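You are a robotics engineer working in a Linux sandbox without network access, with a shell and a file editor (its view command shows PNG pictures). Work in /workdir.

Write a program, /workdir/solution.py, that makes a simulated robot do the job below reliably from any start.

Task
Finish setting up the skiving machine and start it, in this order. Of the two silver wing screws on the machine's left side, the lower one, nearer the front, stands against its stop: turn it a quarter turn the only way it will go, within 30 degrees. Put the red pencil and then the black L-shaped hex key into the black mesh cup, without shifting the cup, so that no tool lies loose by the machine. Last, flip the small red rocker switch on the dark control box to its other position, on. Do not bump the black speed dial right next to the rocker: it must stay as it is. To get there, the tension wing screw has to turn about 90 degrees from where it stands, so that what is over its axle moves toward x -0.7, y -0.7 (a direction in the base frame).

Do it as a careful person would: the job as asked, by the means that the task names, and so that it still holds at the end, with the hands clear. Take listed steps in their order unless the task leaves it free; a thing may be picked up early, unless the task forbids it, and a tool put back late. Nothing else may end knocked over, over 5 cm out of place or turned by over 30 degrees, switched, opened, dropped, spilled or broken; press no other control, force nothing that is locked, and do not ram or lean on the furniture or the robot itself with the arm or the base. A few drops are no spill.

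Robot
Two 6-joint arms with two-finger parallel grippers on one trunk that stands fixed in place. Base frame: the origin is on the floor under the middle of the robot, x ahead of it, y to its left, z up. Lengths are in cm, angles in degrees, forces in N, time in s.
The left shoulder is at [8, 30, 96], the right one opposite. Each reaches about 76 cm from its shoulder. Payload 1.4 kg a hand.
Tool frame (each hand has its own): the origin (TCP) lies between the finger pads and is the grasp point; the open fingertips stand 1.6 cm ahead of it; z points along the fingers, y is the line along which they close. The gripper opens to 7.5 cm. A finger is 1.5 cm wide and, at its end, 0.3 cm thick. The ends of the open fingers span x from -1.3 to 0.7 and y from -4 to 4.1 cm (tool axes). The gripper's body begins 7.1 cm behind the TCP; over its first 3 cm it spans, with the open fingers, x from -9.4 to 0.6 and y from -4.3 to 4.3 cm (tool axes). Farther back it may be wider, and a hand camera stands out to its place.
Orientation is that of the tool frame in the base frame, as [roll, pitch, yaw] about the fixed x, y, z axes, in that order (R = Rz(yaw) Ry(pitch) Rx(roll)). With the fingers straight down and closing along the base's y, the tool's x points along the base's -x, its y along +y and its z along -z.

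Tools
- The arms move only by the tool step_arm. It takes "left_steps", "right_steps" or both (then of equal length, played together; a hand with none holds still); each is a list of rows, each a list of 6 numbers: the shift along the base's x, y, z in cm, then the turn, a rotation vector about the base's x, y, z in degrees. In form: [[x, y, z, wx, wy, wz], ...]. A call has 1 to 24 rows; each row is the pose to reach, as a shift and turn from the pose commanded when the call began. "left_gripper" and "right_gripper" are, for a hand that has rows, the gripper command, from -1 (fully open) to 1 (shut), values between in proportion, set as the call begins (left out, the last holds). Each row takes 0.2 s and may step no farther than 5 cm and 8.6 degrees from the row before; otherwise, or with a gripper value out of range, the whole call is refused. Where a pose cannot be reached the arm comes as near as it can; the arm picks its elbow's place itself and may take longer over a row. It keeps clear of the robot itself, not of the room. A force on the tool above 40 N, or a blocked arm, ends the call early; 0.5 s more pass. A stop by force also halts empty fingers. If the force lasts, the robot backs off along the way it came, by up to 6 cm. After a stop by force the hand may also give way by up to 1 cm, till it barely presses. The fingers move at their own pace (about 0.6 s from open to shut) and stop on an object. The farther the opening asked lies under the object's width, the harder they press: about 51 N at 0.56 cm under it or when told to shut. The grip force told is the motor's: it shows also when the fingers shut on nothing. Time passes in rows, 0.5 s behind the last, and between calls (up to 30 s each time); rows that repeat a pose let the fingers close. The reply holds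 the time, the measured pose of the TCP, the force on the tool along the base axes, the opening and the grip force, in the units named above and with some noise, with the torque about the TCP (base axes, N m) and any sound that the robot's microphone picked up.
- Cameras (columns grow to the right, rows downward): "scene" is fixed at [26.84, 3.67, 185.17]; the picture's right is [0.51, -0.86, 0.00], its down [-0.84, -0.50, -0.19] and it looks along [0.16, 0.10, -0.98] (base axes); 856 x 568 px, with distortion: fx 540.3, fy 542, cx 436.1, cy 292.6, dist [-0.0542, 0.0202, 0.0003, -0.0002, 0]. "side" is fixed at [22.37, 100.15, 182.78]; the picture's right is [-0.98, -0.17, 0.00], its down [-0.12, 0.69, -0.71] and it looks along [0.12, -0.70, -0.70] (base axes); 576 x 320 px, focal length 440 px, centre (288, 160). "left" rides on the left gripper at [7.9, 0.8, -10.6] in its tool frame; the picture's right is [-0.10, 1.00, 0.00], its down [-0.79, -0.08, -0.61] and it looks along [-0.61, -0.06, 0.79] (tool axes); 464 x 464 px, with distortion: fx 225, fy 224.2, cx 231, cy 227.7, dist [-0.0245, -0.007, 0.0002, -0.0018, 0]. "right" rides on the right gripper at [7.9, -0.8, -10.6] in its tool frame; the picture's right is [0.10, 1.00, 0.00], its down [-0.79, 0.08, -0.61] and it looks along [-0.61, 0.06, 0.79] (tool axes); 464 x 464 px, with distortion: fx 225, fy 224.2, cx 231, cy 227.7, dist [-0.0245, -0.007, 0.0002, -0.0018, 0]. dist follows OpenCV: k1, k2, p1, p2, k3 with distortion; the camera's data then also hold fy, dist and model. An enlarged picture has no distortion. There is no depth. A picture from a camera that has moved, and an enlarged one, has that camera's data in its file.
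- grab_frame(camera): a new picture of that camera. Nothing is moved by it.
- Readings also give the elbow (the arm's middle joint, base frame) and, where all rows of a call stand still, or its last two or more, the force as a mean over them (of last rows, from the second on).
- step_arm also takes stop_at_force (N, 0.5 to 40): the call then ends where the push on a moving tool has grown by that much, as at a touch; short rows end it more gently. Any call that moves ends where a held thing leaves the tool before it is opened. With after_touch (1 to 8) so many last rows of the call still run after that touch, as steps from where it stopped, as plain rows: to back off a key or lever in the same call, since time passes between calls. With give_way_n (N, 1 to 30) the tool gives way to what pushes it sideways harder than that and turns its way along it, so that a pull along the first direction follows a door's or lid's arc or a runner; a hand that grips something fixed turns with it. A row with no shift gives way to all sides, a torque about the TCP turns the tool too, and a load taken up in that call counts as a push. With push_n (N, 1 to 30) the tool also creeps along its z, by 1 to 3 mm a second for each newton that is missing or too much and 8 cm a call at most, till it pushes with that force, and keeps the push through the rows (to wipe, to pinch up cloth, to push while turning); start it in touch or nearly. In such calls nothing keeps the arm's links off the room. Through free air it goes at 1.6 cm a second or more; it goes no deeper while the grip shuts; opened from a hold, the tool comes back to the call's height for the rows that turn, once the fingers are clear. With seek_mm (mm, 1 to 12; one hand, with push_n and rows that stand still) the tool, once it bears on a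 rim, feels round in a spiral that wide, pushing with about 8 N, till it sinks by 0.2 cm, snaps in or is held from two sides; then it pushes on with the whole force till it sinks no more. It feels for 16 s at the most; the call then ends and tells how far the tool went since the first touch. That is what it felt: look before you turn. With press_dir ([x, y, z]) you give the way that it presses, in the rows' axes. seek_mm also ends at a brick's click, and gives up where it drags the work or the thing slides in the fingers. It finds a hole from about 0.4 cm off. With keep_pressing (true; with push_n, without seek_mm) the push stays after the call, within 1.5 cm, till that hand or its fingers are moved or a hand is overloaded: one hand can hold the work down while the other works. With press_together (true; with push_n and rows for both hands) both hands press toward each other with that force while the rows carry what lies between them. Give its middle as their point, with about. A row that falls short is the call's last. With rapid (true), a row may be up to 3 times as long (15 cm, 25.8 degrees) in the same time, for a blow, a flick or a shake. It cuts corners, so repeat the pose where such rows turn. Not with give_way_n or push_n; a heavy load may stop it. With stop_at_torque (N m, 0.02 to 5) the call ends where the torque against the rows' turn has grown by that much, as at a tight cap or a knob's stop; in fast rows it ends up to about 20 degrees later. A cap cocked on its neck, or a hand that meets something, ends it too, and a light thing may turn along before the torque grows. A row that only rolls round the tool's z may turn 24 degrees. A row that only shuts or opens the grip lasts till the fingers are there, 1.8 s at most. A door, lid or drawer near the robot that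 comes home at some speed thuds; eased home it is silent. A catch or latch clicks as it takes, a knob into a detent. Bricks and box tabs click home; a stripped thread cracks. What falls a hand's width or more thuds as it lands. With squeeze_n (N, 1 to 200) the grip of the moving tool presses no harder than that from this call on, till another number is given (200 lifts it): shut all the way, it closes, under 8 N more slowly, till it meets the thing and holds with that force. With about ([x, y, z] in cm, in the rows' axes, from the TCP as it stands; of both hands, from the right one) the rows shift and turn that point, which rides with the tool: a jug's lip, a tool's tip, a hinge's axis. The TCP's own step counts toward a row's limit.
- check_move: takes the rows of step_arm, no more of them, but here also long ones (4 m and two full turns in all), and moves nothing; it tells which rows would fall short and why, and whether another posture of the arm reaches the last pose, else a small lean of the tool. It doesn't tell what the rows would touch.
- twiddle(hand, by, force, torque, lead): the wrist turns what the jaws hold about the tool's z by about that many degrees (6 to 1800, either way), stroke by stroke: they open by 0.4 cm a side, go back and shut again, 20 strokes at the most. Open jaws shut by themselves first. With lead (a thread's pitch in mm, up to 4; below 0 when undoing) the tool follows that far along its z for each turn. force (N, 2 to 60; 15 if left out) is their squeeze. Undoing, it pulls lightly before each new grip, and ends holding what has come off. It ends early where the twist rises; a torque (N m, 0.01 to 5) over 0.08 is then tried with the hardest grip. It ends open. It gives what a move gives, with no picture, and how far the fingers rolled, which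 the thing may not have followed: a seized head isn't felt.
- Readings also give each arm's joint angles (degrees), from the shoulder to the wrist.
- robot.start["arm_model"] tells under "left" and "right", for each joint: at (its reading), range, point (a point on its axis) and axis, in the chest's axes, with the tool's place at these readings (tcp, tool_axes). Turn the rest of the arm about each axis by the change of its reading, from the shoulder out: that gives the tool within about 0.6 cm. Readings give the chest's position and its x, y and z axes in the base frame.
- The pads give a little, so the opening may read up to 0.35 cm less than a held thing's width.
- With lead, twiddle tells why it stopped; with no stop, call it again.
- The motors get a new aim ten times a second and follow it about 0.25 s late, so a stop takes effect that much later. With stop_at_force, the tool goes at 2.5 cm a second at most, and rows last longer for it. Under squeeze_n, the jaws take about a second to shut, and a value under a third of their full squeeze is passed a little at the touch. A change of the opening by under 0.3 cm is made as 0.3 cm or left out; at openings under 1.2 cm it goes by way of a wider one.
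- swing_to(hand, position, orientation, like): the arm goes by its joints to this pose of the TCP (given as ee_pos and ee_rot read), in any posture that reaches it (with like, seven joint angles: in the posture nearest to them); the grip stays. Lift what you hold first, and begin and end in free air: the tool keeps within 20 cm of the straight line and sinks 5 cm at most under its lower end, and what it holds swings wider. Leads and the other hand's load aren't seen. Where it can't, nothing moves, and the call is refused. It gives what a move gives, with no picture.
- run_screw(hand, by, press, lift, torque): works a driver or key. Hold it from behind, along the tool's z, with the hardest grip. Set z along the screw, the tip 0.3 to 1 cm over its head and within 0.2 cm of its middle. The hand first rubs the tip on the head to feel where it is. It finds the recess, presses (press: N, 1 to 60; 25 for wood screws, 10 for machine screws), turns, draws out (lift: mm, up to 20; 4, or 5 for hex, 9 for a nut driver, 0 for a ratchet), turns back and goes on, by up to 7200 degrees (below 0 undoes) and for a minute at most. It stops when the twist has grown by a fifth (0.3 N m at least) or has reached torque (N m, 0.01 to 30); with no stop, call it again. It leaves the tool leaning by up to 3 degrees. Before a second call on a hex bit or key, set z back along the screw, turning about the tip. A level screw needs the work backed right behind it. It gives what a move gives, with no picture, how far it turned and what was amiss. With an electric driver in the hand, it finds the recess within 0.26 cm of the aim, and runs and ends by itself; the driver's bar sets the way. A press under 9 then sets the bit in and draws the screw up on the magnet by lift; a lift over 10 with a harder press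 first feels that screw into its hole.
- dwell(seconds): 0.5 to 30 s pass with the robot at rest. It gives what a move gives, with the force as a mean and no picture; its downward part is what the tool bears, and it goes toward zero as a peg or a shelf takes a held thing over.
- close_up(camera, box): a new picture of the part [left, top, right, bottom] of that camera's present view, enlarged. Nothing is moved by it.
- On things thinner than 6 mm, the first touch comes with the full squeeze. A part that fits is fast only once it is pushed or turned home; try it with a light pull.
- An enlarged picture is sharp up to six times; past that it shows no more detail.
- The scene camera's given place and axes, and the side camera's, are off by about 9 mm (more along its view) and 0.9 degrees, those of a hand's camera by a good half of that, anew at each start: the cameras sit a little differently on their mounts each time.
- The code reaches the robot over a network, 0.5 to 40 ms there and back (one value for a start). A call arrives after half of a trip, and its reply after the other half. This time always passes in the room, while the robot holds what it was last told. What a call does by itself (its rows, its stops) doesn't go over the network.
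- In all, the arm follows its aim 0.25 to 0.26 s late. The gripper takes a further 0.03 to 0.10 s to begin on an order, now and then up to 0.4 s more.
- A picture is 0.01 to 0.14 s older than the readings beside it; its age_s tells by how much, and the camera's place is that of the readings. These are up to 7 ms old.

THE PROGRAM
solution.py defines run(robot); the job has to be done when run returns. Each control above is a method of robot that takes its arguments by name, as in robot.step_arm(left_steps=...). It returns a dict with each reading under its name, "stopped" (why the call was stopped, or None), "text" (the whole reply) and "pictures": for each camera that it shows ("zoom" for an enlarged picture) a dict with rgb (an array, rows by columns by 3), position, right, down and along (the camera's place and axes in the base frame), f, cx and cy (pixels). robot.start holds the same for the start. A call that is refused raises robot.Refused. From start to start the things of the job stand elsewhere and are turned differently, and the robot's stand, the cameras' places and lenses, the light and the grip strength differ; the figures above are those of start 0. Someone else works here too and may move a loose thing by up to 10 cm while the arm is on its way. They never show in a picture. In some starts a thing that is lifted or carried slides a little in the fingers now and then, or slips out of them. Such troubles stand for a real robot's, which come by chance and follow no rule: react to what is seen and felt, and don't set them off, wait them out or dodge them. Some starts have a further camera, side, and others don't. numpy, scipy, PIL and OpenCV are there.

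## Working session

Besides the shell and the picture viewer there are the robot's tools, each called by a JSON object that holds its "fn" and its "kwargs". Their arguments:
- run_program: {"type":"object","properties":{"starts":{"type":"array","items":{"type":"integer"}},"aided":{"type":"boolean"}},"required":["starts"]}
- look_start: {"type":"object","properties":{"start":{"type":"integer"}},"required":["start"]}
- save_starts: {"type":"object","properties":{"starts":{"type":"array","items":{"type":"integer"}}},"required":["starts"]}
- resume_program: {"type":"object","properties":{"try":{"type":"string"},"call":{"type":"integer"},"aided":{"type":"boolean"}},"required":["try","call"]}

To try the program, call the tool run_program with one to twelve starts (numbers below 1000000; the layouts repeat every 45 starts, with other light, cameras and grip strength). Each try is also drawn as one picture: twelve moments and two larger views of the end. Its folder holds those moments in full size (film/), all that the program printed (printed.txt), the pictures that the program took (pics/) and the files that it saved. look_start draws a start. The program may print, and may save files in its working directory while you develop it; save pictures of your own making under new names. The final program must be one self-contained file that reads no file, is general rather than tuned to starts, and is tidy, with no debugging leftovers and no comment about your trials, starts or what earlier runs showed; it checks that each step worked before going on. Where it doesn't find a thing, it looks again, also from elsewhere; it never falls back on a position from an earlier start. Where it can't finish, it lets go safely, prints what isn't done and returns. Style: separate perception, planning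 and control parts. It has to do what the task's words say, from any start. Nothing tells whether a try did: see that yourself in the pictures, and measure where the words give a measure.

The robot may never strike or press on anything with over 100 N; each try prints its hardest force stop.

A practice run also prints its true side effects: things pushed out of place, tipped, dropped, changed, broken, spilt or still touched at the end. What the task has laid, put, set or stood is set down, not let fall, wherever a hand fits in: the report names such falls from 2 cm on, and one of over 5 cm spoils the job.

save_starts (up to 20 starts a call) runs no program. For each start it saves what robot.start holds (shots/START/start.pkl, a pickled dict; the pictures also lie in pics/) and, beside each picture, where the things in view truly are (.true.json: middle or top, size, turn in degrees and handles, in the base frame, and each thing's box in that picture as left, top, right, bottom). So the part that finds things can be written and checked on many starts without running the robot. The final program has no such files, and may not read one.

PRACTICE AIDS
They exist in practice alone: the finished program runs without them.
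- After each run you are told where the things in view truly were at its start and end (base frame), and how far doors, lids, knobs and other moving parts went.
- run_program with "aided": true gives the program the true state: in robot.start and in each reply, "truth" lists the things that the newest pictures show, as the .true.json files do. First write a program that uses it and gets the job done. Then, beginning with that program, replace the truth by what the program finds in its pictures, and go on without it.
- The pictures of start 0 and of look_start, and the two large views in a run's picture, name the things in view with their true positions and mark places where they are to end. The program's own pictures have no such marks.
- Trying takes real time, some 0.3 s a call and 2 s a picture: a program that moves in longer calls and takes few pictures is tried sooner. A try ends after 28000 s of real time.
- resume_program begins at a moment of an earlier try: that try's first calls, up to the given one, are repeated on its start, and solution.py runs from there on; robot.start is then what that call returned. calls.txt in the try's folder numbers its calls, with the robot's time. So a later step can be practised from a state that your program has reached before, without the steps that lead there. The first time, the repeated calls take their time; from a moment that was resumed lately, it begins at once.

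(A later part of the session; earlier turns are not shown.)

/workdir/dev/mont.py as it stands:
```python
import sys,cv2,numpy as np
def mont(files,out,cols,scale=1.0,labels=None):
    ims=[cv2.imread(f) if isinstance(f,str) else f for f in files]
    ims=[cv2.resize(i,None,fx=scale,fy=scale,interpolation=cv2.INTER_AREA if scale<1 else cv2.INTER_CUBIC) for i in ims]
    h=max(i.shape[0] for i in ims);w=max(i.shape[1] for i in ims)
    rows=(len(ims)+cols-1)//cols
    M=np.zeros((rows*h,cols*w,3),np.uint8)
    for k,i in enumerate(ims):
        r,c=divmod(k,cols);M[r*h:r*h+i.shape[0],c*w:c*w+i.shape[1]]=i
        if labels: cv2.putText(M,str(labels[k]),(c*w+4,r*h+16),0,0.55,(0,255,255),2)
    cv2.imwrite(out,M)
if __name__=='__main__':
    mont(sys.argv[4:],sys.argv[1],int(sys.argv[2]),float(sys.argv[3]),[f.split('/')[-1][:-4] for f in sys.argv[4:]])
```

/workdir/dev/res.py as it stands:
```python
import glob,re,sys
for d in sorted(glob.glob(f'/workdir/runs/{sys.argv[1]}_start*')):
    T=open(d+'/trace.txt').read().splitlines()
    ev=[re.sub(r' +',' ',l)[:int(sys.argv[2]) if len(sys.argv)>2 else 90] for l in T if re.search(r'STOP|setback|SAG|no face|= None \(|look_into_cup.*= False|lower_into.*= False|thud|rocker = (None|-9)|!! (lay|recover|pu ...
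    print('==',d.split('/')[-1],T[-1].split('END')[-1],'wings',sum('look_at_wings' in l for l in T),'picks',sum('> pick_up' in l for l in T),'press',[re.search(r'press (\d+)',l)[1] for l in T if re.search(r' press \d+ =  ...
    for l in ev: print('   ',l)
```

{"fn": "run_program", "kwargs": {"starts": [55,56,58,59,60,61,62,64,65,66,67,68], "aided": true}}

```text
start 55: the program ran to its end; ended at 506 s after 261 calls; force stops 0; side effects: none; picture: runs/040_start55/film.png
truly, at the start (base frame, cm): tension wing screw middle [75.9, 14.5, 83.3], turned to -180.0 degrees (shut -180.0, open 180.0); pencil middle [31.1, 8.9, 78.4], turned -93.0 degrees; pen pot middle [33.6, -22.8, 82.9], turned -65.0 degrees; hex key middle [21.7, -0.3, 78.2], turned 39.0 degrees; skiver switch middle [53.2, -32.3, 83.1], turned to 9.0 degrees (shut 9.0, open -9.0); speed dial middle [53.0, -37.4, 83.4], turned to -45.0 degrees (shut -45.0, open 45.0); brown leather middle [46.4, 27.8, 78.4], turned to -0.0 degrees (shut 0.0, open 80.0); tan leather pocket middle [49.5, 28.0, 78.4], turned -86.0 degrees; brown leather middle [52.5, 28.2, 78.4], turned to -0.0 degrees (shut 0.0, open 80.0); chestnut leather offcut middle [47.4, -20.0, 78.1], turned -140.0 degrees; brown leather middle [56.5, 28.9, 78.4], turned to -0.0 degrees (shut 0.0, open 80.0); chestnut trial strip middle [51.0, 17.5, 78.1], turned -94.0 degrees; chestnut leather pocket middle [59.5, 28.5, 78.4], turned -97.0 degrees; brown leather middle [62.5, 28.1, 78.4], turned to -0.0 degrees (shut 0.0, open 80.0); tan leather offcut middle [45.9, 8.0, 78.1], turned -60.0 degrees; roller tilt knob middle [60.9, 12.3, 82.9], turned to 0.0 degrees (shut -180.0, open 180.0)
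truly, at the end (base frame, cm): tension wing screw middle [75.9, 14.5, 83.3], turned to -97.5 degrees (shut -180.0, open 180.0); pencil middle [33.8, -21.2, 85.5], turned -92.0 degrees; pen pot middle [33.6, -22.7, 82.9], turned -65.0 degrees; hex key middle [32.9, -21.3, 83.2], turned -137.0 degrees; skiver switch middle [53.2, -32.3, 83.1], turned to -9.0 degrees (shut 9.0, open -9.0); speed dial middle [53.0, -37.4, 83.4], turned to -45.0 degrees (shut -45.0, open 45.0); brown leather middle [46.7, 27.7, 78.4], turned to -0.0 degrees (shut 0.0, open 80.0); burnishing wheel middle [63.0, -50.8, 87.5], turned to 0.0 degrees (shut 0.0, open 360.0); tan leather pocket middle [49.7, 27.9, 78.4], turned -86.0 degrees
truly, parts that move: tension wing screw turns from -180 (shut) to 180 (open) degrees: -180 at the start, -180 to -97.5 on the way, -97.5 at the end; skiver switch turns from 9 (shut) to -9 (open) degrees: 9 at the start, -9 to 9 on the way, -9 at the end; speed dial turns from -45 (shut) to 45 (open) degrees: -45 at the start, -45 to -45 on the way, -45 at the end; brown leather turns from 0 (shut) to 80 (open) degrees: -0 at the start, -0 to -0 on the way, -0 at the end; brown leather turns from 0 (shut) to 80 (open) degrees: -0 at the start, -0 to -0 on the way, -0 at the end; brown leather turns from 0 (shut) to 80 (open) degrees: -0 at the start, -0 to -0 on the way, -0 at the end; brown leather turns from 0 (shut) to 80 (open) degrees: -0 at the start, -0 to -0 on the way, -0 at the end; roller tilt knob turns from -180 (shut) to 180 (open) degrees: 0 at the start, 0 to 0 on the way, 0 at the end
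All done.

start 56: the program ran to its end; ended at 451 s after 238 calls; force stops 0; side effects: none; picture: runs/040_start56/film.png
truly, at the start (base frame, cm): tension wing screw middle [43.4, 63.9, 83.3], turned to -180.0 degrees (shut -180.0, open 180.0); pencil middle [23.8, 26.9, 78.4], turned 39.0 degrees; pen pot middle [46.0, -3.5, 82.9], turned -43.0 degrees; hex key middle [26.5, 16.3, 78.2], turned 173.0 degrees; skiver switch middle [60.4, 14.8, 83.1], turned to 9.0 degrees (shut 9.0, open -9.0); speed dial middle [63.9, 11.0, 83.4], turned to -45.0 degrees (shut -45.0, open 45.0); brown leather middle [19.5, 60.3, 78.4], turned to -0.0 degrees (shut 0.0, open 80.0); chestnut leather pocket middle [21.9, 62.2, 78.4], turned -52.0 degrees; brown leather middle [24.3, 64.1, 78.4], turned to -0.0 degrees (shut 0.0, open 80.0); brown leather middle [17.2, 57.0, 78.4], turned to -0.0 degrees (shut 0.0, open 80.0); brown leather middle [27.5, 66.5, 78.4], turned to 0.0 degrees (shut 0.0, open 80.0); tan leather pocket middle [15.2, 54.8, 78.4], turned -41.0 degrees; skived tan pocket middle [29.3, 68.9, 78.4], turned 144.0 degrees; brown leather middle [13.2, 52.5, 78.4], turned to -0.0 degrees (shut 0.0, open 80.0); brown leather middle [31.1, 71.3, 78.4], turned to 0.0 degrees (shut 0.0, open 80.0); chestnut trial strip middle [23.7, 48.4, 78.1], turned -49.0 degrees
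truly, at the end (base frame, cm): tension wing screw middle [43.4, 63.9, 83.3], turned to -93.1 degrees (shut -180.0, open 180.0); pencil middle [46.4, -5.3, 85.7], turned -106.0 degrees; pen pot middle [46.0, -3.5, 82.9], turned -43.0 degrees; hex key middle [46.7, -3.5, 82.6], turned 154.0 degrees; skiver switch middle [60.5, 14.8, 83.1], turned to -9.0 degrees (shut 9.0, open -9.0); speed dial middle [63.9, 11.0, 83.4], turned to -45.0 degrees (shut -45.0, open 45.0); foot lift lever middle [43.6, 51.6, 103.7], turned to -0.0 degrees (shut 0.0, open 60.0); thickness dial middle [51.6, 54.2, 108.0], turned to 0.0 degrees (shut -60.0, open 120.0); presser foot middle [48.3, 52.2, 95.3], slid to 0.06 (shut 0.0, open 0.8); tan leather pocket middle [41.5, 51.4, 89.2], turned -45.0 degrees; brown leather middle [39.5, 49.5, 87.9], turned to 0.6 degrees (shut 0.0, open 80.0); brown leather middle [43.4, 53.4, 90.4], turned to -0.5 degrees (shut 0.0, open 80.0); emery roller middle [46.9, 51.8, 88.7], turned to 1235.7 degrees (shut 0.0, open 360.0); small knurled knob middle [40.0, 47.7, 83.9], turned to 0.0 degrees (shut -180.0, open 180.0); edge guide middle [50.3, 58.1, 91.8], slid to 0.0 (shut 0.0, open 0.5); roller tilt knob middle [34.4, 51.7, 82.9], turned to 0.0 degrees (shut -180.0, open 180.0)
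truly, parts that move: tension wing screw turns from -180 (shut) to 180 (open) degrees: -180 at the start, -180 to -93.1 on the way, -93.1 at the end; skiver switch turns from 9 (shut) to -9 (open) degrees: 9 at the start, -9 to 9 on the way, -9 at the end; speed dial turns from -45 (shut) to 45 (open) degrees: -45 at the start, -45 to -45 on the way, -45 at the end; brown leather turns from 0 (shut) to 80 (open) degrees: -0 at the start, -0 to -0 on the way, -0 at the end; brown leather turns from 0 (shut) to 80 (open) degrees: -0 at the start, -0 to -0 on the way, -0 at the end; brown leather turns from 0 (shut) to 80 (open) degrees: -0 at the start, -0 to -0 on the way, -0 at the end; brown leather turns from 0 (shut) to 80 (open) degrees: 0 at the start, 0 to 0 on the way, -0 at the end; brown leather turns from 0 (shut) to 80 (open) degrees: -0 at the start, -0 to -0 on the way, -0 at the end
All done.

start 58: the program ran to its end; ended at 617 s after 310 calls; force stops 0; side effects: none; picture: runs/040_start58/film.png
truly, at the start (base frame, cm): tension wing screw middle [75.9, 9.5, 83.3], turned to -180.0 degrees (shut -180.0, open 180.0); pencil middle [33.0, 19.1, 78.4], turned 129.0 degrees; pen pot middle [48.6, -10.9, 82.9], turned 47.0 degrees; hex key middle [24.3, -1.7, 78.2], turned -155.0 degrees; skiver switch middle [53.2, -37.3, 83.1], turned to 9.0 degrees (shut 9.0, open -9.0); speed dial middle [53.0, -42.4, 83.4], turned to -45.0 degrees (shut -45.0, open 45.0); brown leather middle [46.4, 22.8, 78.4], turned to -0.0 degrees (shut 0.0, open 80.0); tan leather pocket middle [49.5, 23.0, 78.4], turned -86.0 degrees; brown leather middle [52.5, 23.2, 78.4], turned to -0.0 degrees (shut 0.0, open 80.0); chestnut leather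 offcut middle [55.0, -20.3, 78.1], turned -140.0 degrees; brown leather middle [56.5, 23.9, 78.4], turned to -0.0 degrees (shut 0.0, open 80.0); chestnut leather pocket middle [59.5, 23.5, 78.4], turned -97.0 degrees; chestnut trial strip middle [51.0, 12.5, 78.1], turned -94.0 degrees; brown leather middle [62.5, 23.1, 78.4], turned to -0.0 degrees (shut 0.0, open 80.0); gridded work mat middle [59.5, 43.5, 78.1], turned -90.0 degrees; spindle feed knob middle [60.8, -15.5, 80.8], turned to 0.0 degrees (shut -180.0, open 180.0)
truly, at the end (base frame, cm): tension wing screw middle [75.9, 9.5, 83.3], turned to -84.0 degrees (shut -180.0, open 180.0); pencil middle [49.2, -2.6, 85.5], turned 20.0 degrees; pen pot middle [50.7, -2.3, 82.9], turned 46.0 degrees; hex key middle [51.8, -2.7, 83.2], turned -162.0 degrees; skiver switch middle [53.2, -37.3, 83.1], turned to -9.0 degrees (shut 9.0, open -9.0); speed dial middle [53.0, -42.4, 83.4], turned to -45.0 degrees (shut -45.0, open 45.0)
truly, parts that move: tension wing screw turns from -180 (shut) to 180 (open) degrees: -180 at the start, -180 to -77.2 on the way, -84 at the end; skiver switch turns from 9 (shut) to -9 (open) degrees: 9 at the start, -9 to 9 on the way, -9 at the end; speed dial turns from -45 (shut) to 45 (open) degrees: -45 at the start, -45 to -45 on the way, -45 at the end; brown leather turns from 0 (shut) to 80 (open) degrees: -0 at the start, -0 to -0 on the way, -0 at the end; brown leather turns from 0 (shut) to 80 (open) degrees: -0 at the start, -0 to -0 on the way, -0 at the end; brown leather turns from 0 (shut) to 80 (open) degrees: -0 at the start, -0 to -0 on the way, -0 at the end; brown leather turns from 0 (shut) to 80 (open) degrees: -0 at the start, -0 to -0 on the way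, -0 at the end; spindle feed knob turns from -180 (shut) to 180 (open) degrees: 0 at the start, 0 to 0 on the way, 0 at the end
All done.

start 59: the program ran to its end; ended at 389 s after 223 calls; force stops 0; side effects: none; picture: runs/040_start59/film.png
truly, at the start (base frame, cm): tension wing screw middle [50.5, 63.9, 83.3], turned to -180.0 degrees (shut -180.0, open 180.0); pencil middle [24.5, 24.0, 78.4], turned 36.0 degrees; pen pot middle [52.9, 4.1, 82.9], turned 146.0 degrees; hex key middle [25.4, 11.1, 78.2], turned -97.0 degrees; skiver switch middle [67.5, 14.8, 83.1], turned to 9.0 degrees (shut 9.0, open -9.0); speed dial middle [71.0, 11.0, 83.4], turned to -45.0 degrees (shut -45.0, open 45.0); brown leather middle [26.6, 60.3, 78.4], turned to -0.0 degrees (shut 0.0, open 80.0); brown leather middle [24.2, 57.0, 78.4], turned to -0.0 degrees (shut 0.0, open 80.0); tan leather pocket middle [22.3, 54.8, 78.4], turned -41.0 degrees; chestnut leather pocket middle [29.0, 62.2, 78.4], turned -52.0 degrees; brown leather middle [20.3, 52.5, 78.4], turned to -0.0 degrees (shut 0.0, open 80.0); brown leather middle [31.3, 64.1, 78.4], turned to -0.0 degrees (shut 0.0, open 80.0); tan back panel middle [20.0, 75.9, 78.4], turned -43.0 degrees; brown leather middle [34.6, 66.5, 78.4], turned to 0.0 degrees (shut 0.0, open 80.0); gridded work mat middle [14.8, 76.4, 78.1], turned -45.0 degrees; skived tan pocket middle [36.4, 68.9, 78.4], turned 144.0 degrees
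truly, at the end (base frame, cm): tension wing screw middle [50.5, 63.9, 83.3], turned to -94.2 degrees (shut -180.0, open 180.0); pencil middle [52.5, 2.4, 85.6], turned -87.0 degrees; pen pot middle [52.9, 4.1, 82.9], turned 146.0 degrees; hex key middle [52.8, 4.6, 82.1], turned 30.0 degrees; skiver switch middle [67.6, 14.8, 83.1], turned to -9.0 degrees (shut 9.0, open -9.0); speed dial middle [71.0, 11.0, 83.4], turned to -45.0 degrees (shut -45.0, open 45.0); foot lift lever middle [50.6, 51.6, 103.7], turned to -0.0 degrees (shut 0.0, open 60.0); thickness dial middle [58.7, 54.2, 108.0], turned to 0.0 degrees (shut -60.0, open 120.0); presser foot middle [55.4, 52.2, 95.3], slid to 0.06 (shut 0.0, open 0.8); brown leather middle [46.6, 49.5, 87.9], turned to 0.6 degrees (shut 0.0, open 80.0); tan leather pocket middle [48.5, 51.4, 89.2], turned -45.0 degrees; brown leather middle [50.5, 53.4, 90.4], turned to -0.5 degrees (shut 0.0, open 80.0); small knurled knob middle [47.1, 47.7, 83.9], turned to 0.0 degrees (shut -180.0, open 180.0); emery roller middle [54.0, 51.8, 88.7], turned to 1389.8 degrees (shut 0.0, open 360.0); roller tilt knob middle [41.4, 51.7, 82.9], turned to 0.0 degrees (shut -180.0, open 180.0); edge guide middle [57.4, 58.1, 91.8], slid to 0.0 (shut 0.0, open 0.5)
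truly, parts that move: tension wing screw turns from -180 (shut) to 180 (open) degrees: -180 at the start, -180 to -94.2 on the way, -94.2 at the end; skiver switch turns from 9 (shut) to -9 (open) degrees: 9 at the start, -9 to 9 on the way, -9 at the end; speed dial turns from -45 (shut) to 45 (open) degrees: -45 at the start, -45 to -45 on the way, -45 at the end; brown leather turns from 0 (shut) to 80 (open) degrees: -0 at the start, -0 to -0 on the way, -0 at the end; brown leather turns from 0 (shut) to 80 (open) degrees: -0 at the start, -0 to -0 on the way, -0 at the end; brown leather turns from 0 (shut) to 80 (open) degrees: -0 at the start, -0 to -0 on the way, -0 at the end; brown leather turns from 0 (shut) to 80 (open) degrees: -0 at the start, -0 to -0 on the way, -0 at the end; brown leather turns from 0 (shut) to 80 (open) degrees: 0 at the start, 0 to 0 on the way, 0 at the end
All done.

start 60: the program ran to its end; ended at 516 s after 282 calls; force stops 0; side effects: none; picture: runs/040_start60/film.png
truly, at the start (base frame, cm): tension wing screw middle [75.9, 9.5, 83.3], turned to -180.0 degrees (shut -180.0, open 180.0); pencil middle [35.7, -4.6, 78.4], turned -113.0 degrees; pen pot middle [43.6, -18.4, 82.9], turned -90.0 degrees; hex key middle [20.7, -10.5, 78.2], turned -76.0 degrees; skiver switch middle [53.2, -37.3, 83.1], turned to 9.0 degrees (shut 9.0, open -9.0); speed dial middle [53.0, -42.4, 83.4], turned to -45.0 degrees (shut -45.0, open 45.0); brown leather middle [46.4, 22.8, 78.4], turned to -0.0 degrees (shut 0.0, open 80.0); tan leather pocket middle [49.5, 23.0, 78.4], turned -86.0 degrees; brown leather middle [52.5, 23.2, 78.4], turned to -0.0 degrees (shut 0.0, open 80.0); brown leather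 middle [56.5, 23.9, 78.4], turned to -0.0 degrees (shut 0.0, open 80.0); chestnut leather offcut middle [58.4, -25.0, 78.1], turned -140.0 degrees; chestnut trial strip middle [51.0, 12.5, 78.1], turned -94.0 degrees; chestnut leather pocket middle [59.5, 23.5, 78.4], turned -97.0 degrees; brown leather middle [62.5, 23.1, 78.4], turned to -0.0 degrees (shut 0.0, open 80.0); gridded work mat middle [59.5, 43.5, 78.1], turned -90.0 degrees; spindle feed knob middle [60.8, -15.5, 80.8], turned to 0.0 degrees (shut -180.0, open 180.0)
truly, at the end (base frame, cm): tension wing screw middle [75.9, 9.5, 83.3], turned to -97.2 degrees (shut -180.0, open 180.0); pencil middle [41.8, -17.5, 85.6], turned -63.0 degrees; pen pot middle [43.6, -18.3, 82.9], turned -90.0 degrees; hex key middle [43.3, -17.4, 83.0], turned -3.0 degrees; skiver switch middle [53.2, -37.3, 83.1], turned to -9.0 degrees (shut 9.0, open -9.0); speed dial middle [53.0, -42.4, 83.4], turned to -45.0 degrees (shut -45.0, open 45.0)
truly, parts that move: tension wing screw turns from -180 (shut) to 180 (open) degrees: -180 at the start, -180 to -97.1 on the way, -97.2 at the end; skiver switch turns from 9 (shut) to -9 (open) degrees: 9 at the start, -9 to 9 on the way, -9 at the end; speed dial turns from -45 (shut) to 45 (open) degrees: -45 at the start, -45 to -45 on the way, -45 at the end; brown leather turns from 0 (shut) to 80 (open) degrees: -0 at the start, -0 to -0 on the way, -0 at the end; brown leather turns from 0 (shut) to 80 (open) degrees: -0 at the start, -0 to -0 on the way, -0 at the end; brown leather turns from 0 (shut) to 80 (open) degrees: -0 at the start, -0 to -0 on the way, 0 at the end; brown leather turns from 0 (shut) to 80 (open) degrees: -0 at the start, -0 to -0 on the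 way, 0 at the end; spindle feed knob turns from -180 (shut) to 180 (open) degrees: 0 at the start, 0 to 0 on the way, 0 at the end
All done.

start 61: the program ran to its end; ended at 450 s after 236 calls; force stops 0; side effects: none; picture: runs/040_start61/film.png
truly, at the start (base frame, cm): tension wing screw middle [57.5, 49.8, 83.3], turned to -180.0 degrees (shut -180.0, open 180.0); pencil middle [26.0, 14.6, 78.4], turned 70.0 degrees; pen pot middle [49.4, -0.9, 82.9], turned -104.0 degrees; hex key middle [40.9, -6.7, 78.2], turned -29.0 degrees; skiver switch middle [74.6, 0.6, 83.1], turned to 9.0 degrees (shut 9.0, open -9.0); speed dial middle [78.1, -3.1, 83.4], turned to -45.0 degrees (shut -45.0, open 45.0); chestnut trial strip middle [37.8, 34.3, 78.1], turned -49.0 degrees; roller tilt knob middle [48.5, 37.6, 82.9], turned to 0.0 degrees (shut -180.0, open 180.0); tan leather offcut middle [49.0, 26.6, 78.1], turned -15.0 degrees; roller height knob middle [48.7, 37.8, 80.1], turned to 0.0 degrees (shut -180.0, open 180.0); brown leather middle [53.6, 35.3, 87.9], turned to 0.6 degrees (shut 0.0, open 80.0); small knurled knob middle [54.2, 33.5, 83.9], turned to 0.0 degrees (shut -180.0, open 180.0); tan leather pocket middle [55.6, 37.3, 89.2], turned -45.0 degrees; tan leather pocket middle [29.3, 40.7, 78.4], turned -41.0 degrees; brown leather middle [27.3, 38.3, 78.4], turned to -0.0 degrees (shut 0.0, open 80.0); brown leather middle [31.3, 42.9, 78.4], turned to -0.0 degrees (shut 0.0, open 80.0)
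truly, at the end (base frame, cm): tension wing screw middle [57.5, 49.8, 83.3], turned to -94.3 degrees (shut -180.0, open 180.0); pencil middle [49.2, -2.5, 85.6], turned -87.0 degrees; pen pot middle [49.4, -0.9, 82.9], turned -104.0 degrees; hex key middle [48.9, 0.0, 82.9], turned -8.0 degrees; skiver switch middle [74.6, 0.7, 83.1], turned to -9.0 degrees (shut 9.0, open -9.0); speed dial middle [78.1, -3.1, 83.4], turned to -45.0 degrees (shut -45.0, open 45.0); foot lift lever middle [57.7, 37.5, 103.7], turned to -0.0 degrees (shut 0.0, open 60.0); thickness dial middle [65.8, 40.0, 108.0], turned to 0.0 degrees (shut -60.0, open 120.0); tan leather pocket middle [55.6, 37.3, 89.2], turned -45.0 degrees; brown leather middle [53.6, 35.3, 87.9], turned to 0.6 degrees (shut 0.0, open 80.0); brown leather middle [57.5, 39.2, 90.4], turned to -0.5 degrees (shut 0.0, open 80.0); presser foot middle [62.5, 38.1, 95.3], slid to 0.06 (shut 0.0, open 0.8); roller tilt knob middle [48.5, 37.6, 82.9], turned to 0.0 degrees (shut -180.0, open 180.0); emery roller middle [61.0, 37.7, 88.7], turned to 1201.9 degrees (shut 0.0, open 360.0); brown leather middle [31.3, 42.9, 78.4], turned to -0.0 degrees (shut 0.0, open 80.0); tan leather pocket middle [29.4, 40.7, 78.4], turned -41.0 degrees
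truly, parts that move: tension wing screw turns from -180 (shut) to 180 (open) degrees: -180 at the start, -180 to -94.3 on the way, -94.3 at the end; skiver switch turns from 9 (shut) to -9 (open) degrees: 9 at the start, -9 to 9 on the way, -9 at the end; speed dial turns from -45 (shut) to 45 (open) degrees: -45 at the start, -45 to -45 on the way, -45 at the end; roller tilt knob turns from -180 (shut) to 180 (open) degrees: 0 at the start, 0 to 0 on the way, 0 at the end; roller height knob turns from -180 (shut) to 180 (open) degrees: 0 at the start, 0 to 0 on the way, 0 at the end; brown leather turns from 0 (shut) to 80 (open) degrees: 0.6 at the start, 0.6 to 0.6 on the way, 0.6 at the end; small knurled knob turns from -180 (shut) to 180 (open) degrees: 0 at the start, 0 to 0 on the way, 0 at the end; brown leather turns from 0 (shut) to 80 (open) degrees: -0 at the start, -0 to -0 on the way, -0 at the end
All done.

start 62: the program ran to its end; ended at 368 s after 209 calls; force stops 0; side effects: none; picture: runs/040_start62/film.png
truly, at the start (base frame, cm): tension wing screw middle [46.9, 67.5, 83.3], turned to -180.0 degrees (shut -180.0, open 180.0); pencil middle [22.8, 32.2, 78.4], turned 160.0 degrees; pen pot middle [48.8, 3.0, 82.9], turned 133.0 degrees; hex key middle [29.5, 13.1, 78.2], turned -145.0 degrees; skiver switch middle [64.0, 18.3, 83.1], turned to 9.0 degrees (shut 9.0, open -9.0); speed dial middle [67.5, 14.6, 83.4], turned to -45.0 degrees (shut -45.0, open 45.0); brown leather middle [20.7, 60.6, 78.4], turned to -0.0 degrees (shut 0.0, open 80.0); brown leather middle [23.0, 63.9, 78.4], turned to -0.0 degrees (shut 0.0, open 80.0); tan leather pocket middle [18.7, 58.3, 78.4], turned -41.0 degrees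; brown leather middle [16.7, 56.0, 78.4], turned to -0.0 degrees (shut 0.0, open 80.0); chestnut leather pocket middle [25.5, 65.8, 78.4], turned -52.0 degrees; brown leather middle [27.8, 67.6, 78.4], turned to -0.0 degrees (shut 0.0, open 80.0); chestnut trial strip middle [27.2, 52.0, 78.1], turned -49.0 degrees; brown leather middle [31.1, 70.0, 78.4], turned to 0.0 degrees (shut 0.0, open 80.0); skived tan pocket middle [32.9, 72.5, 78.4], turned 144.0 degrees; tan back panel middle [16.5, 79.4, 78.4], turned -43.0 degrees
truly, at the end (base frame, cm): tension wing screw middle [46.9, 67.5, 83.3], turned to -92.6 degrees (shut -180.0, open 180.0); pencil middle [48.8, 1.2, 85.6], turned 56.0 degrees; pen pot middle [48.9, 3.1, 82.9], turned 133.0 degrees; hex key middle [49.1, 3.4, 82.1], turned 111.0 degrees; skiver switch middle [64.0, 18.3, 83.1], turned to -9.0 degrees (shut 9.0, open -9.0); speed dial middle [67.5, 14.6, 83.4], turned to -45.0 degrees (shut -45.0, open 45.0); foot lift lever middle [47.1, 55.2, 103.7], turned to -0.0 degrees (shut 0.0, open 60.0); thickness dial middle [55.2, 57.7, 108.0], turned to 0.0 degrees (shut -60.0, open 120.0); presser foot middle [51.9, 55.7, 95.3], slid to 0.06 (shut 0.0, open 0.8); brown leather middle [43.0, 53.0, 87.9], turned to 0.6 degrees (shut 0.0, open 80.0); tan leather pocket middle [45.0, 55.0, 89.2], turned -45.0 degrees; brown leather middle [46.9, 56.9, 90.4], turned to -0.5 degrees (shut 0.0, open 80.0); emery roller middle [50.4, 55.4, 88.7], turned to 1364.1 degrees (shut 0.0, open 360.0); small knurled knob middle [43.6, 51.2, 83.9], turned to 0.0 degrees (shut -180.0, open 180.0); roller tilt knob middle [37.9, 55.3, 82.9], turned to 0.0 degrees (shut -180.0, open 180.0); edge guide middle [53.9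, 61.6, 91.8], slid to 0.0 (shut 0.0, open 0.5)
truly, parts that move: tension wing screw turns from -180 (shut) to 180 (open) degrees: -180 at the start, -180 to -92.6 on the way, -92.6 at the end; skiver switch turns from 9 (shut) to -9 (open) degrees: 9 at the start, -9 to 9 on the way, -9 at the end; speed dial turns from -45 (shut) to 45 (open) degrees: -45 at the start, -45 to -45 on the way, -45 at the end; brown leather turns from 0 (shut) to 80 (open) degrees: -0 at the start, -0 to -0 on the way, -0 at the end; brown leather turns from 0 (shut) to 80 (open) degrees: -0 at the start, -0 to -0 on the way, -0 at the end; brown leather turns from 0 (shut) to 80 (open) degrees: -0 at the start, -0 to -0 on the way, -0 at the end; brown leather turns from 0 (shut) to 80 (open) degrees: -0 at the start, -0 to -0 on the way, -0 at the end; brown leather turns from 0 (shut) to 80 (open) degrees: 0 at the start, 0 to 0 on the way, 0 at the end
All done.

start 64: the program ran to its end; ended at 482 s after 249 calls; force stops 0; side effects: none; picture: runs/040_start64/film.png
truly, at the start (base frame, cm): tension wing screw middle [75.9, 9.5, 83.3], turned to -180.0 degrees (shut -180.0, open 180.0); pencil middle [29.1, 6.0, 78.4], turned 93.0 degrees; pen pot middle [30.6, -22.3, 82.9], turned -29.0 degrees; hex key middle [21.4, -10.8, 78.2], turned 40.0 degrees; skiver switch middle [53.2, -37.3, 83.1], turned to 9.0 degrees (shut 9.0, open -9.0); speed dial middle [53.0, -42.4, 83.4], turned to -45.0 degrees (shut -45.0, open 45.0); brown leather middle [46.4, 22.8, 78.4], turned to -0.0 degrees (shut 0.0, open 80.0); tan leather pocket middle [49.5, 23.0, 78.4], turned -86.0 degrees; chestnut leather offcut middle [51.4, -25.0, 78.1], turned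 -140.0 degrees; brown leather middle [52.5, 23.2, 78.4], turned to -0.0 degrees (shut 0.0, open 80.0); brown leather middle [56.5, 23.9, 78.4], turned to -0.0 degrees (shut 0.0, open 80.0); chestnut leather pocket middle [59.5, 23.5, 78.4], turned -97.0 degrees; chestnut trial strip middle [51.0, 12.5, 78.1], turned -94.0 degrees; brown leather middle [62.5, 23.1, 78.4], turned to -0.0 degrees (shut 0.0, open 80.0); gridded work mat middle [59.5, 43.5, 78.1], turned -90.0 degrees; tan back panel middle [62.8, 39.5, 78.4], turned -88.0 degrees
truly, at the end (base frame, cm): tension wing screw middle [75.9, 9.5, 83.3], turned to -98.1 degrees (shut -180.0, open 180.0); pencil middle [29.7, -20.9, 85.5], turned -72.0 degrees; pen pot middle [30.6, -22.2, 82.9], turned -29.0 degrees; hex key middle [31.5, -21.5, 83.1], turned -152.0 degrees; skiver switch middle [53.2, -37.3, 83.1], turned to -9.0 degrees (shut 9.0, open -9.0); speed dial middle [53.0, -42.4, 83.4], turned to -45.0 degrees (shut -45.0, open 45.0); brown leather middle [46.4, 22.8, 78.4], turned to -0.0 degrees (shut 0.0, open 80.0)
truly, parts that move: tension wing screw turns from -180 (shut) to 180 (open) degrees: -180 at the start, -180 to -98.1 on the way, -98.1 at the end; skiver switch turns from 9 (shut) to -9 (open) degrees: 9 at the start, -9 to 9 on the way, -9 at the end; speed dial turns from -45 (shut) to 45 (open) degrees: -45 at the start, -45 to -45 on the way, -45 at the end; brown leather turns from 0 (shut) to 80 (open) degrees: -0 at the start, -0 to -0 on the way, -0 at the end; brown leather turns from 0 (shut) to 80 (open) degrees: -0 at the start, -0 to -0 on the way, -0 at the end; brown leather turns from 0 (shut) to 80 (open) degrees: -0 at the start, -0 to -0 on the way,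 -0 at the end; brown leather turns from 0 (shut) to 80 (open) degrees: -0 at the start, -0 to -0 on the way, -0 at the end; wide knurled knob turns from -180 (shut) to 180 (open) degrees: 0 at the start, 0 to 0 on the way, 0 at the end
All done.

start 65: the program ran to its end; ended at 433 s after 229 calls; force stops 0; side effects: none; picture: runs/040_start65/film.png
truly, at the start (base frame, cm): tension wing screw middle [75.9, 14.5, 83.3], turned to -180.0 degrees (shut -180.0, open 180.0); pencil middle [42.1, 8.0, 78.4], turned -83.0 degrees; pen pot middle [45.3, -17.1, 82.9], turned -121.0 degrees; hex key middle [23.1, -10.2, 78.2], turned 83.0 degrees; skiver switch middle [53.2, -32.3, 83.1], turned to 9.0 degrees (shut 9.0, open -9.0); speed dial middle [53.0, -37.4, 83.4], turned to -45.0 degrees (shut -45.0, open 45.0); brown leather middle [46.4, 27.8, 78.4], turned to -0.0 degrees (shut 0.0, open 80.0); tan leather pocket middle [49.5, 28.0, 78.4], turned -86.0 degrees; brown leather middle [52.5, 28.2, 78.4], turned to -0.0 degrees (shut 0.0, open 80.0); brown leather middle [56.5, 28.9, 78.4], turned to -0.0 degrees (shut 0.0, open 80.0); chestnut leather offcut middle [55.0, -22.9, 78.1], turned -140.0 degrees; chestnut trial strip middle [51.0, 17.5, 78.1], turned -94.0 degrees; chestnut leather pocket middle [59.5, 28.5, 78.4], turned -97.0 degrees; brown leather middle [62.5, 28.1, 78.4], turned to -0.0 degrees (shut 0.0, open 80.0); roller tilt knob middle [60.9, 12.3, 82.9], turned to 0.0 degrees (shut -180.0, open 180.0); brown leather middle [66.5, 27.5, 78.4], turned to 0.0 degrees (shut 0.0, open 80.0)
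truly, at the end (base frame, cm): tension wing screw middle [75.9, 14.5, 83.3], turned to -82.3 degrees (shut -180.0, open 180.0); pencil middle [44.1, -15.6, 85.6], turned 102.0 degrees; pen pot middle [45.3, -17.0, 82.9], turned -121.0 degrees; hex key middle [45.2, -17.4, 82.1], turned 6.0 degrees; skiver switch middle [53.2, -32.3, 83.1], turned to -9.0 degrees (shut 9.0, open -9.0); speed dial middle [53.0, -37.4, 83.4], turned to -45.0 degrees (shut -45.0, open 45.0); brown leather middle [46.6, 27.7, 78.4], turned to -0.0 degrees (shut 0.0, open 80.0)
truly, parts that move: tension wing screw turns from -180 (shut) to 180 (open) degrees: -180 at the start, -180 to -82.3 on the way, -82.3 at the end; skiver switch turns from 9 (shut) to -9 (open) degrees: 9 at the start, -9 to 9 on the way, -9 at the end; speed dial turns from -45 (shut) to 45 (open) degrees: -45 at the start, -45 to -45 on the way, -45 at the end; brown leather turns from 0 (shut) to 80 (open) degrees: -0 at the start, -0 to -0 on the way, -0 at the end; brown leather turns from 0 (shut) to 80 (open) degrees: -0 at the start, -0 to -0 on the way, -0 at the end; brown leather turns from 0 (shut) to 80 (open) degrees: -0 at the start, -0 to -0 on the way, -0 at the end; brown leather turns from 0 (shut) to 80 (open) degrees: -0 at the start, -0 to -0 on the way, -0 at the end; roller tilt knob turns from -180 (shut) to 180 (open) degrees: 0 at the start, 0 to 0 on the way, 0 at the end
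All done.

start 66: the program ran to its end; ended at 423 s after 234 calls; force stops 0; side effects: none; picture: runs/040_start66/film.png
truly, at the start (base frame, cm): tension wing screw middle [46.9, 60.4, 83.3], turned to -180.0 degrees (shut -180.0, open 180.0); pencil middle [29.1, 32.5, 78.4], turned 104.0 degrees; pen pot middle [41.8, 1.9, 82.9], turned -2.0 degrees; hex key middle [27.5, 14.4, 78.2], turned 132.0 degrees; skiver switch middle [64.0, 11.2, 83.1], turned to 9.0 degrees (shut 9.0, open -9.0); speed dial middle [67.5, 7.5, 83.4], turned to -45.0 degrees (shut -45.0, open 45.0); brown leather middle [23.0, 56.8, 78.4], turned to -0.0 degrees (shut 0.0, open 80.0); chestnut leather pocket middle [25.5, 58.7, 78.4], turned -52.0 degrees; brown leather middle [27.8, 60.5, 78.4], turned to -0.0 degrees (shut 0.0, open 80.0); brown leather middle [20.7, 53.5, 78.4], turned to -0.0 degrees (shut 0.0, open 80.0); tan leather pocket middle [18.7, 51.3, 78.4], turned -41.0 degrees; brown leather middle [31.1, 62.9, 78.4], turned to 0.0 degrees (shut 0.0, open 80.0); tan back panel middle [16.5, 72.3, 78.4], turned -43.0 degrees; skived tan pocket middle [32.9, 65.4, 78.4], turned 144.0 degrees; brown leather middle [16.7, 48.9, 78.4], turned to -0.0 degrees (shut 0.0, open 80.0); black leather middle [27.4, 74.1, 78.4], turned to 0.0 degrees (shut 0.0, open 80.0)
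truly, at the end (base frame, cm): tension wing screw middle [46.9, 60.4, 83.3], turned to -91.6 degrees (shut -180.0, open 180.0); pencil middle [42.0, 0.3, 85.5], turned 82.0 degrees; pen pot middle [41.8, 1.9, 82.9], turned -2.0 degrees; hex key middle [41.7, 2.2, 82.1], turned 154.0 degrees; skiver switch middle [64.0, 11.3, 83.1], turned to -9.0 degrees (shut 9.0, open -9.0); speed dial middle [67.5, 7.5, 83.4], turned to -45.0 degrees (shut -45.0, open 45.0); foot lift lever middle [47.1, 48.1, 103.7], turned to -0.0 degrees (shut 0.0, open 60.0); thickness dial middle [55.2, 50.6, 108.0], turned to 0.0 degrees (shut -60.0, open 120.0); presser foot middle [51.9, 48.7, 95.3], slid to 0.06 (shut 0.0, open 0.8); tan leather pocket middle [45.0, 47.9, 89.2], turned -45.0 degrees; brown leather middle [43.0, 45.9, 87.9], turned to 0.6 degrees (shut 0.0, open 80.0); brown leather middle [46.9, 49.8, 90.4], turned to -0.5 degrees (shut 0.0, open 80.0); emery roller middle [50.4, 48.3, 88.7], turned to 1294.8 degrees (shut 0.0, open 360.0); small knurled knob middle [43.6, 44.1, 83.9], turned to 0.0 degrees (shut -180.0, open 180.0); edge guide middle [53.9, 54.6, 91.8], slid to 0.0 (shut 0.0, open 0.5); roller tilt knob middle [37.9, 48.2, 82.9], turned to 0.0 degrees (shut -180.0, open 180.0)
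truly, parts that move: tension wing screw turns from -180 (shut) to 180 (open) degrees: -180 at the start, -180 to -91.6 on the way, -91.6 at the end; skiver switch turns from 9 (shut) to -9 (open) degrees: 9 at the start, -9 to 9 on the way, -9 at the end; speed dial turns from -45 (shut) to 45 (open) degrees: -45 at the start, -45 to -45 on the way, -45 at the end; brown leather turns from 0 (shut) to 80 (open) degrees: -0 at the start, -0 to -0 on the way, -0 at the end; brown leather turns from 0 (shut) to 80 (open) degrees: -0 at the start, -0 to -0 on the way, -0 at the end; brown leather turns from 0 (shut) to 80 (open) degrees: -0 at the start, -0 to -0 on the way, -0 at the end; brown leather turns from 0 (shut) to 80 (open) degrees: 0 at the start, 0 to 0 on the way, -0 at the end; brown leather turns from 0 (shut) to 80 (open) degrees: -0 at the start, -0 to -0 on the way, -0 at the end
All done.

start 67: the program ran to its end; ended at 126 s after 31 calls; force stops 0; side effects: none; picture: runs/040_start67/film.png
truly, at the start (base frame, cm): tension wing screw middle [43.4, 71.0, 83.3], turned to -180.0 degrees (shut -180.0, open 180.0); pencil middle [22.9, 39.3, 78.4], turned -22.0 degrees; pen pot middle [50.4, 26.5, 82.9], turned 153.0 degrees; hex key middle [20.2, 23.4, 78.2], turned 50.0 degrees; skiver switch middle [60.4, 21.8, 83.1], turned to 9.0 degrees (shut 9.0, open -9.0); speed dial middle [63.9, 18.1, 83.4], turned to -45.0 degrees (shut -45.0, open 45.0); brown leather middle [17.2, 64.1, 78.4], turned to -0.0 degrees (shut 0.0, open 80.0); tan leather pocket middle [15.2, 61.9, 78.4], turned -41.0 degrees; brown leather middle [19.5, 67.4, 78.4], turned to -0.0 degrees (shut 0.0, open 80.0); brown leather middle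 [13.2, 59.6, 78.4], turned to -0.0 degrees (shut 0.0, open 80.0); chestnut trial strip middle [23.7, 55.5, 78.1], turned -49.0 degrees; chestnut leather pocket middle [21.9, 69.3, 78.4], turned -52.0 degrees; brown leather middle [24.3, 71.1, 78.4], turned to -0.0 degrees (shut 0.0, open 80.0); roller tilt knob middle [34.4, 58.8, 82.9], turned to 0.0 degrees (shut -180.0, open 180.0); roller height knob middle [34.6, 59.0, 80.1], turned to 0.0 degrees (shut -180.0, open 180.0); brown leather middle [27.5, 73.5, 78.4], turned to 0.0 degrees (shut 0.0, open 80.0)
truly, at the end (base frame, cm): tension wing screw middle [43.4, 71.0, 83.3], turned to -180.0 degrees (shut -180.0, open 180.0); pencil middle [22.9, 39.3, 78.4], turned -22.0 degrees; pen pot middle [50.4, 26.5, 82.9], turned 153.0 degrees; hex key middle [20.2, 23.4, 78.2], turned 50.0 degrees; skiver switch middle [60.4, 21.8, 83.1], turned to 9.0 degrees (shut 9.0, open -9.0); speed dial middle [63.9, 18.1, 83.4], turned to -45.0 degrees (shut -45.0, open 45.0); foot lift lever middle [43.6, 58.7, 103.7], turned to -0.0 degrees (shut 0.0, open 60.0); thickness dial middle [51.6, 61.2, 108.0], turned to 0.0 degrees (shut -60.0, open 120.0); presser foot middle [48.3, 59.3, 95.3], slid to 0.06 (shut 0.0, open 0.8); brown leather middle [39.5, 56.5, 87.9], turned to 0.6 degrees (shut 0.0, open 80.0); tan leather pocket middle [41.5, 58.5, 89.2], turned -45.0 degrees; brown leather middle [43.4, 60.4, 90.4], turned to -0.5 degrees (shut 0.0, open 80.0); emery roller middle [46.9, 58.9, 88.7], turned to 0.0 degrees (shut 0.0, open 360.0); small knurled knob middle [40.0, 54.7, 83.9], turned to 0.0 degrees (shut -180.0, open 180.0); wide knurled knob middle [46.6, 46.9, 81.3], turned to 0.0 degrees (shut -180.0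, open 180.0); roller tilt knob middle [34.4, 58.8, 82.9], turned to 0.0 degrees (shut -180.0, open 180.0)
truly, parts that move: tension wing screw turns from -180 (shut) to 180 (open) degrees: -180 at the start, -180 to -180 on the way, -180 at the end; skiver switch turns from 9 (shut) to -9 (open) degrees: 9 at the start, 9 to 9 on the way, 9 at the end; speed dial turns from -45 (shut) to 45 (open) degrees: -45 at the start, -45 to -45 on the way, -45 at the end; brown leather turns from 0 (shut) to 80 (open) degrees: -0 at the start, -0 to -0 on the way, -0 at the end; brown leather turns from 0 (shut) to 80 (open) degrees: -0 at the start, -0 to -0 on the way, -0 at the end; brown leather turns from 0 (shut) to 80 (open) degrees: -0 at the start, -0 to -0 on the way, -0 at the end; brown leather turns from 0 (shut) to 80 (open) degrees: -0 at the start, -0 to -0 on the way, -0 at the end; roller tilt knob turns from -180 (shut) to 180 (open) degrees: 0 at the start, 0 to 0 on the way, 0 at the end
Stopped: the machine is nowhere to be seen. Not done: turning the wing screw, putting the pencil into the cup, putting the hex key into the cup, switching the machine on.

start 68: the program ran to its end; ended at 548 s after 287 calls; force stops 0; side effects: none; picture: runs/040_start68/film.png
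truly, at the start (base frame, cm): tension wing screw middle [75.9, 9.5, 83.3], turned to -180.0 degrees (shut -180.0, open 180.0); pencil middle [39.7, -5.8, 78.4], turned 38.0 degrees; pen pot middle [35.1, -19.9, 82.9], turned -60.0 degrees; hex key middle [19.8, -12.4, 78.2], turned -91.0 degrees; skiver switch middle [53.2, -37.3, 83.1], turned to 9.0 degrees (shut 9.0, open -9.0); speed dial middle [53.0, -42.4, 83.4], turned to -45.0 degrees (shut -45.0, open 45.0); brown leather middle [46.4, 22.8, 78.4], turned to -0.0 degrees (shut 0.0, open 80.0); tan leather pocket middle [49.5, 23.0, 78.4], turned -86.0 degrees; chestnut leather offcut middle [50.7, -25.0, 78.1], turned -140.0 degrees; brown leather middle [52.5, 23.2, 78.4], turned to -0.0 degrees (shut 0.0, open 80.0); brown leather middle [56.5, 23.9, 78.4], turned to -0.0 degrees (shut 0.0, open 80.0); chestnut leather pocket middle [59.5, 23.5, 78.4], turned -97.0 degrees; chestnut trial strip middle [51.0, 12.5, 78.1], turned -94.0 degrees; brown leather middle [62.5, 23.1, 78.4], turned to -0.0 degrees (shut 0.0, open 80.0); gridded work mat middle [59.5, 43.5, 78.1], turned -90.0 degrees; spindle feed knob middle [60.8, -15.5, 80.8], turned to 0.0 degrees (shut -180.0, open 180.0)
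truly, at the end (base frame, cm): tension wing screw middle [75.9, 9.5, 83.3], turned to -81.3 degrees (shut -180.0, open 180.0); pencil middle [34.5, -18.4, 85.5], turned -83.0 degrees; pen pot middle [35.1, -19.8, 82.9], turned -60.0 degrees; hex key middle [35.2, -19.7, 82.1], turned -28.0 degrees; skiver switch middle [53.2, -37.3, 83.1], turned to -9.0 degrees (shut 9.0, open -9.0); speed dial middle [53.0, -42.4, 83.4], turned to -45.0 degrees (shut -45.0, open 45.0)
truly, parts that move: tension wing screw turns from -180 (shut) to 180 (open) degrees: -180 at the start, -180 to -81.3 on the way, -81.3 at the end; skiver switch turns from 9 (shut) to -9 (open) degrees: 9 at the start, -9 to 9 on the way, -9 at the end; speed dial turns from -45 (shut) to 45 (open) degrees: -45 at the start, -45 to -45 on the way, -45 at the end; brown leather turns from 0 (shut) to 80 (open) degrees: -0 at the start, -0 to -0 on the way, -0 at the end; brown leather turns from 0 (shut) to 80 (open) degrees: -0 at the start, -0 to -0 on the way, -0 at the end; brown leather turns from 0 (shut) to 80 (open) degrees: -0 at the start, -0 to -0 on the way, -0 at the end; brown leather turns from 0 (shut) to 80 (open) degrees: -0 at the start, -0 to -0 on the way, -0 at the end; spindle feed knob turns from -180 (shut) to 180 (open) degrees: 0 at the start, 0 to 0 on the way, 0 at the end
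All done.
```

```bash
cd /workdir && python3 dev/res.py 040 110; cat dev/t34.py; cat dev/lib.py | head -60; ls runs/040_start67/pics | head -40
```

```text
== 040_start55  cpu 72 t 505.5 wings 2 picks 3 press ['5']
== 040_start56  cpu 48 t 451.4 wings 2 picks 3 press ['3']
    103 spot L pencil = None (0.49 0.53) T[31.9, 26.1, 78.4] 38.0 0 [78.0, 78.8]
    103 setback the pencil is not where it was
    179 measure_load L hex key = 0.75 SAG ((5.50 0.81)) T[26.2, 16.0, 90.6] 173.0 1 [90.3, 90.9] <[30.6 16.8 92.3]
== 040_start58  cpu 73 t 616.8 wings 4 picks 2 press ['7']
    45 !! ratchet the fingers are not on the collar
== 040_start59  cpu 43 t 388.8 wings 2 picks 3 press ['3']
    148 setback the hex key is not where it was
== 040_start60  cpu 67 t 515.5 wings 3 picks 3 press ['3']
    39 STOP stopped in row 8 (left hand): the held thing left the tool; the commanded pose is now the measured one
    40 STOP left hand out of reach, approached as far as the arm can: row 1 (row 1: the arm is stretched; short by
    40 !! ratchet left hand out of reach, approached as far as the arm can: row 1 (row 1: the arm is stretched; sh
== 040_start61  cpu 42 t 449.8 wings 2 picks 3 press ['7']
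    107 measure_load L pencil = 0.83 SAG ((5.00 0.91)) T[25.7, 14.6, 90.5] 69.0 21 [89.2, 91.8] <[26.3 17. 92.5] -
    119 measure_load L pencil = 0.00 SAG ((5.00 0.95)) T[49.4, -1.4, 97.5] -85.0 77 [89.1, 106.0] <[ 48.7 -0.6 101
    158 setback the hex key is not where it was
== 040_start62  cpu 40 t 368.5 wings 2 picks 2 press ['3']
    108 measure_load L pencil = 3.00 SAG ((18.00 0.88)) T[22.7, 32.1, 90.2] 160.0 28 [86.9, 93.4] <[24.7 31.3 92.6
    122 measure_load L pencil = 0.46 SAG ((21.00 0.83)) T[49.5, 1.3, 98.5] 79.0 77 [90.1, 107.0] <[ 48.8 2.1 102.3
== 040_start64  cpu 69 t 481.6 wings 2 picks 3 press ['3']
== 040_start65  cpu 55 t 433.4 wings 2 picks 2 press ['3']
== 040_start66  cpu 44 t 423.1 wings 2 picks 3 press ['3']
    88 spot L pencil = None (0.48) T[29.1, 32.5, 78.4] 104.0 0 [78.0, 78.8]
    156 measure_load L hex key = 2.11 SAG ((27.00 0.99)) T[27.0, 14.0, 90.9] 130.0 1 [90.5, 91.2] <[27.5 14.9 92.6
== 040_start67  cpu 84 t 125.9 wings 0 picks 0 press []
== 040_start68  cpu 67 t 548.1 wings 3 picks 3 press ['3']
    193 spot R hex key = None (0.49 0.24) T[19.8, -12.4, 78.2] -91.0 0 [78.0, 78.5]
from lib import *
run=sys.argv[1]; L=load(run); ims=[];tags=[]
for i in map(int,sys.argv[4:]):
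    e=L[i]
    if 'pic' not in e: print(i,'no pic'); continue
    p=logpic(e); im=bgr(p,1.3); im[p.clear==0]//=2
    for n,t in (('hex key',KEY),('pencil',PENCIL)):
        if n in e['seen']: im=draw(p,t.axes,shift((.5,.5,0))@e['seen'][n],scale=1,im=im)
    if 'cup' in e['seen']: im=draw(p,CUP_RINGS,e['seen']['cup'],scale=1,im=im)
    ims.append(cv2.resize(im,(464,464))); tags.append(str(i)); print(i,e['stack'][-4:-2],[(n,t['centre'],t['yaw']) for n in ('pen pot','pencil','hex key') if (t:=thing(e,n))])
mont(ims,'/workdir/v/a.png',int(sys.argv[2]),float(sys.argv[3]),tags)
import sys,pickle,glob,time; sys.path.insert(0,'/workdir/dev')
from mont import mont
_src=''.join(open(f).read() for f in sorted(glob.glob('/workdir/src/*.py')))
exec(compile(_src,'lib_src','exec'))
np.set_printoptions(precision=2,suppress=True,linewidth=200)
def load(run): return pickle.load(open((glob.glob(f'/workdir/runs/{run}/log.pkl') or glob.glob(f'/workdir/runs/{run}*/log.pkl'))[0],'rb'))
def shots(run):
    L=load(run); return {e['tag']:e for e in L if 'pic' in e and e['tag']}
def bgr(p,gain=1.0):
    rgb=p.rgb if hasattr(p,'rgb') else p['rgb']
    return (255*(rgb[...,::-1]/255.)**(1/gain)).astype(np.uint8)
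def draw(p,E,pose,scale=2,gain=1.3,labels=None,col=(0,255,0),im=None):
    if im is None: im=cv2.resize(bgr(p,gain),None,fx=scale,fy=scale,interpolation=cv2.INTER_CUBIC)
    uv,z=p.project(transform(pose,E)); uv=(uv+.5)*scale-.5
    for i,(e,d) in enumerate(zip(uv,z)):
        if d.min()<2 or np.abs(e).max()>5000: continue
        cv2.line(im,*[tuple(np.int32(x*16)) for x in e],col,1,cv2.LINE_AA,4)
        if labels is not None: cv2.putText(im,str(labels[i]),tuple(np.int32(e.mean(0))),0,.36,(0,0,255),1)
    return im
def read_pose(r,hand):
    M=shift(r[hand+'_ee_pos']); M[:3,:3]=Rotation.from_euler('xyz',r[hand+'_ee_rot'],degrees=True).as_matrix(); return M
def hull_hide(p,e):
    hand=e['kw']['camera']; tool=read_pose(e['read'],hand); h=e['read'][hand+'_grip_width']/2
    for s in (1,-1):
        p.hide(transform(tool,[(x,s*(h+y),z) for x,y,z in ((1.2,-.4,2.2),(1.2,.8,2.2),(-9.5,-.6,-5),(1,-.4,-6),(1,3,-5),(-9.5,3,-5),(1,3,-8))]))
    p.hide(transform(tool,[(x,y,z) for x in (1.2,-9) for y in (-4.8,4.8) for z in (-5.3,-12)]))
def getpic(e):
    p=Picture.of(e['pic']); hull_hide(p,e); return p
RUNS=['008_start8']+[f'009_start{s}' for s in (0,22,1,5,13,31,20,11)]
def runM(run): return [e for e in load(run) if e['kind']=='M'][0]['M']
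if __name__=='__main__':
    P=shots(sys.argv[1]); tags=sys.argv[4:] or list(P)
    mont([bgr(P[t]['pic']) for t in tags],'/workdir/v/a.png',int(sys.argv[2]),float(sys.argv[3]),tags)
def logpic(e):
    p=Picture.of(e['pic']); p.pose=e['camera']; p.clear=np.unpackbits(e['clear'])[:p.size**2].reshape(p.size,p.size).copy(); return p
def thing(e,name):
    t=[t for t in e['r'].get('truth') or [] if t['name']==name]; return t[0] if t else None
000_left.json
000_left.png
000_right.json
000_right.png
000_scene.json
000_scene.png
000_side.json
000_side.png
001_left.json
001_left.png
002_right.json
002_right.png
010_zoom.json
010_zoom.png
011_zoom.json
011_zoom.png
014_zoom.json
014_zoom.png
015_zoom.json
015_zoom.png
019_zoom.json
019_zoom.png
020_zoom.json
020_zoom.png
023_zoom.json
023_zoom.png
024_zoom.json
024_zoom.png
027_zoom.json
027_zoom.png
028_zoom.json
028_zoom.png
032_zoom.json
032_zoom.png
033_zoom.json
033_zoom.png
036_zoom.json
036_zoom.png
037_zoom.json
037_zoom.png
```

```bash
cd /workdir && cat > dev/t60.py <<'EOF'
from lib import *
P=sorted(glob.glob('/workdir/runs/040_start67/pics/*zoom.png'))
mont([cv2.imread(p) for p in P[:8]],'/workdir/v/a.png',4,0.9,[p[-12:-4] for p in P[:8]])
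EOF
python3 dev/t60.py
```

```text
(no output)
```

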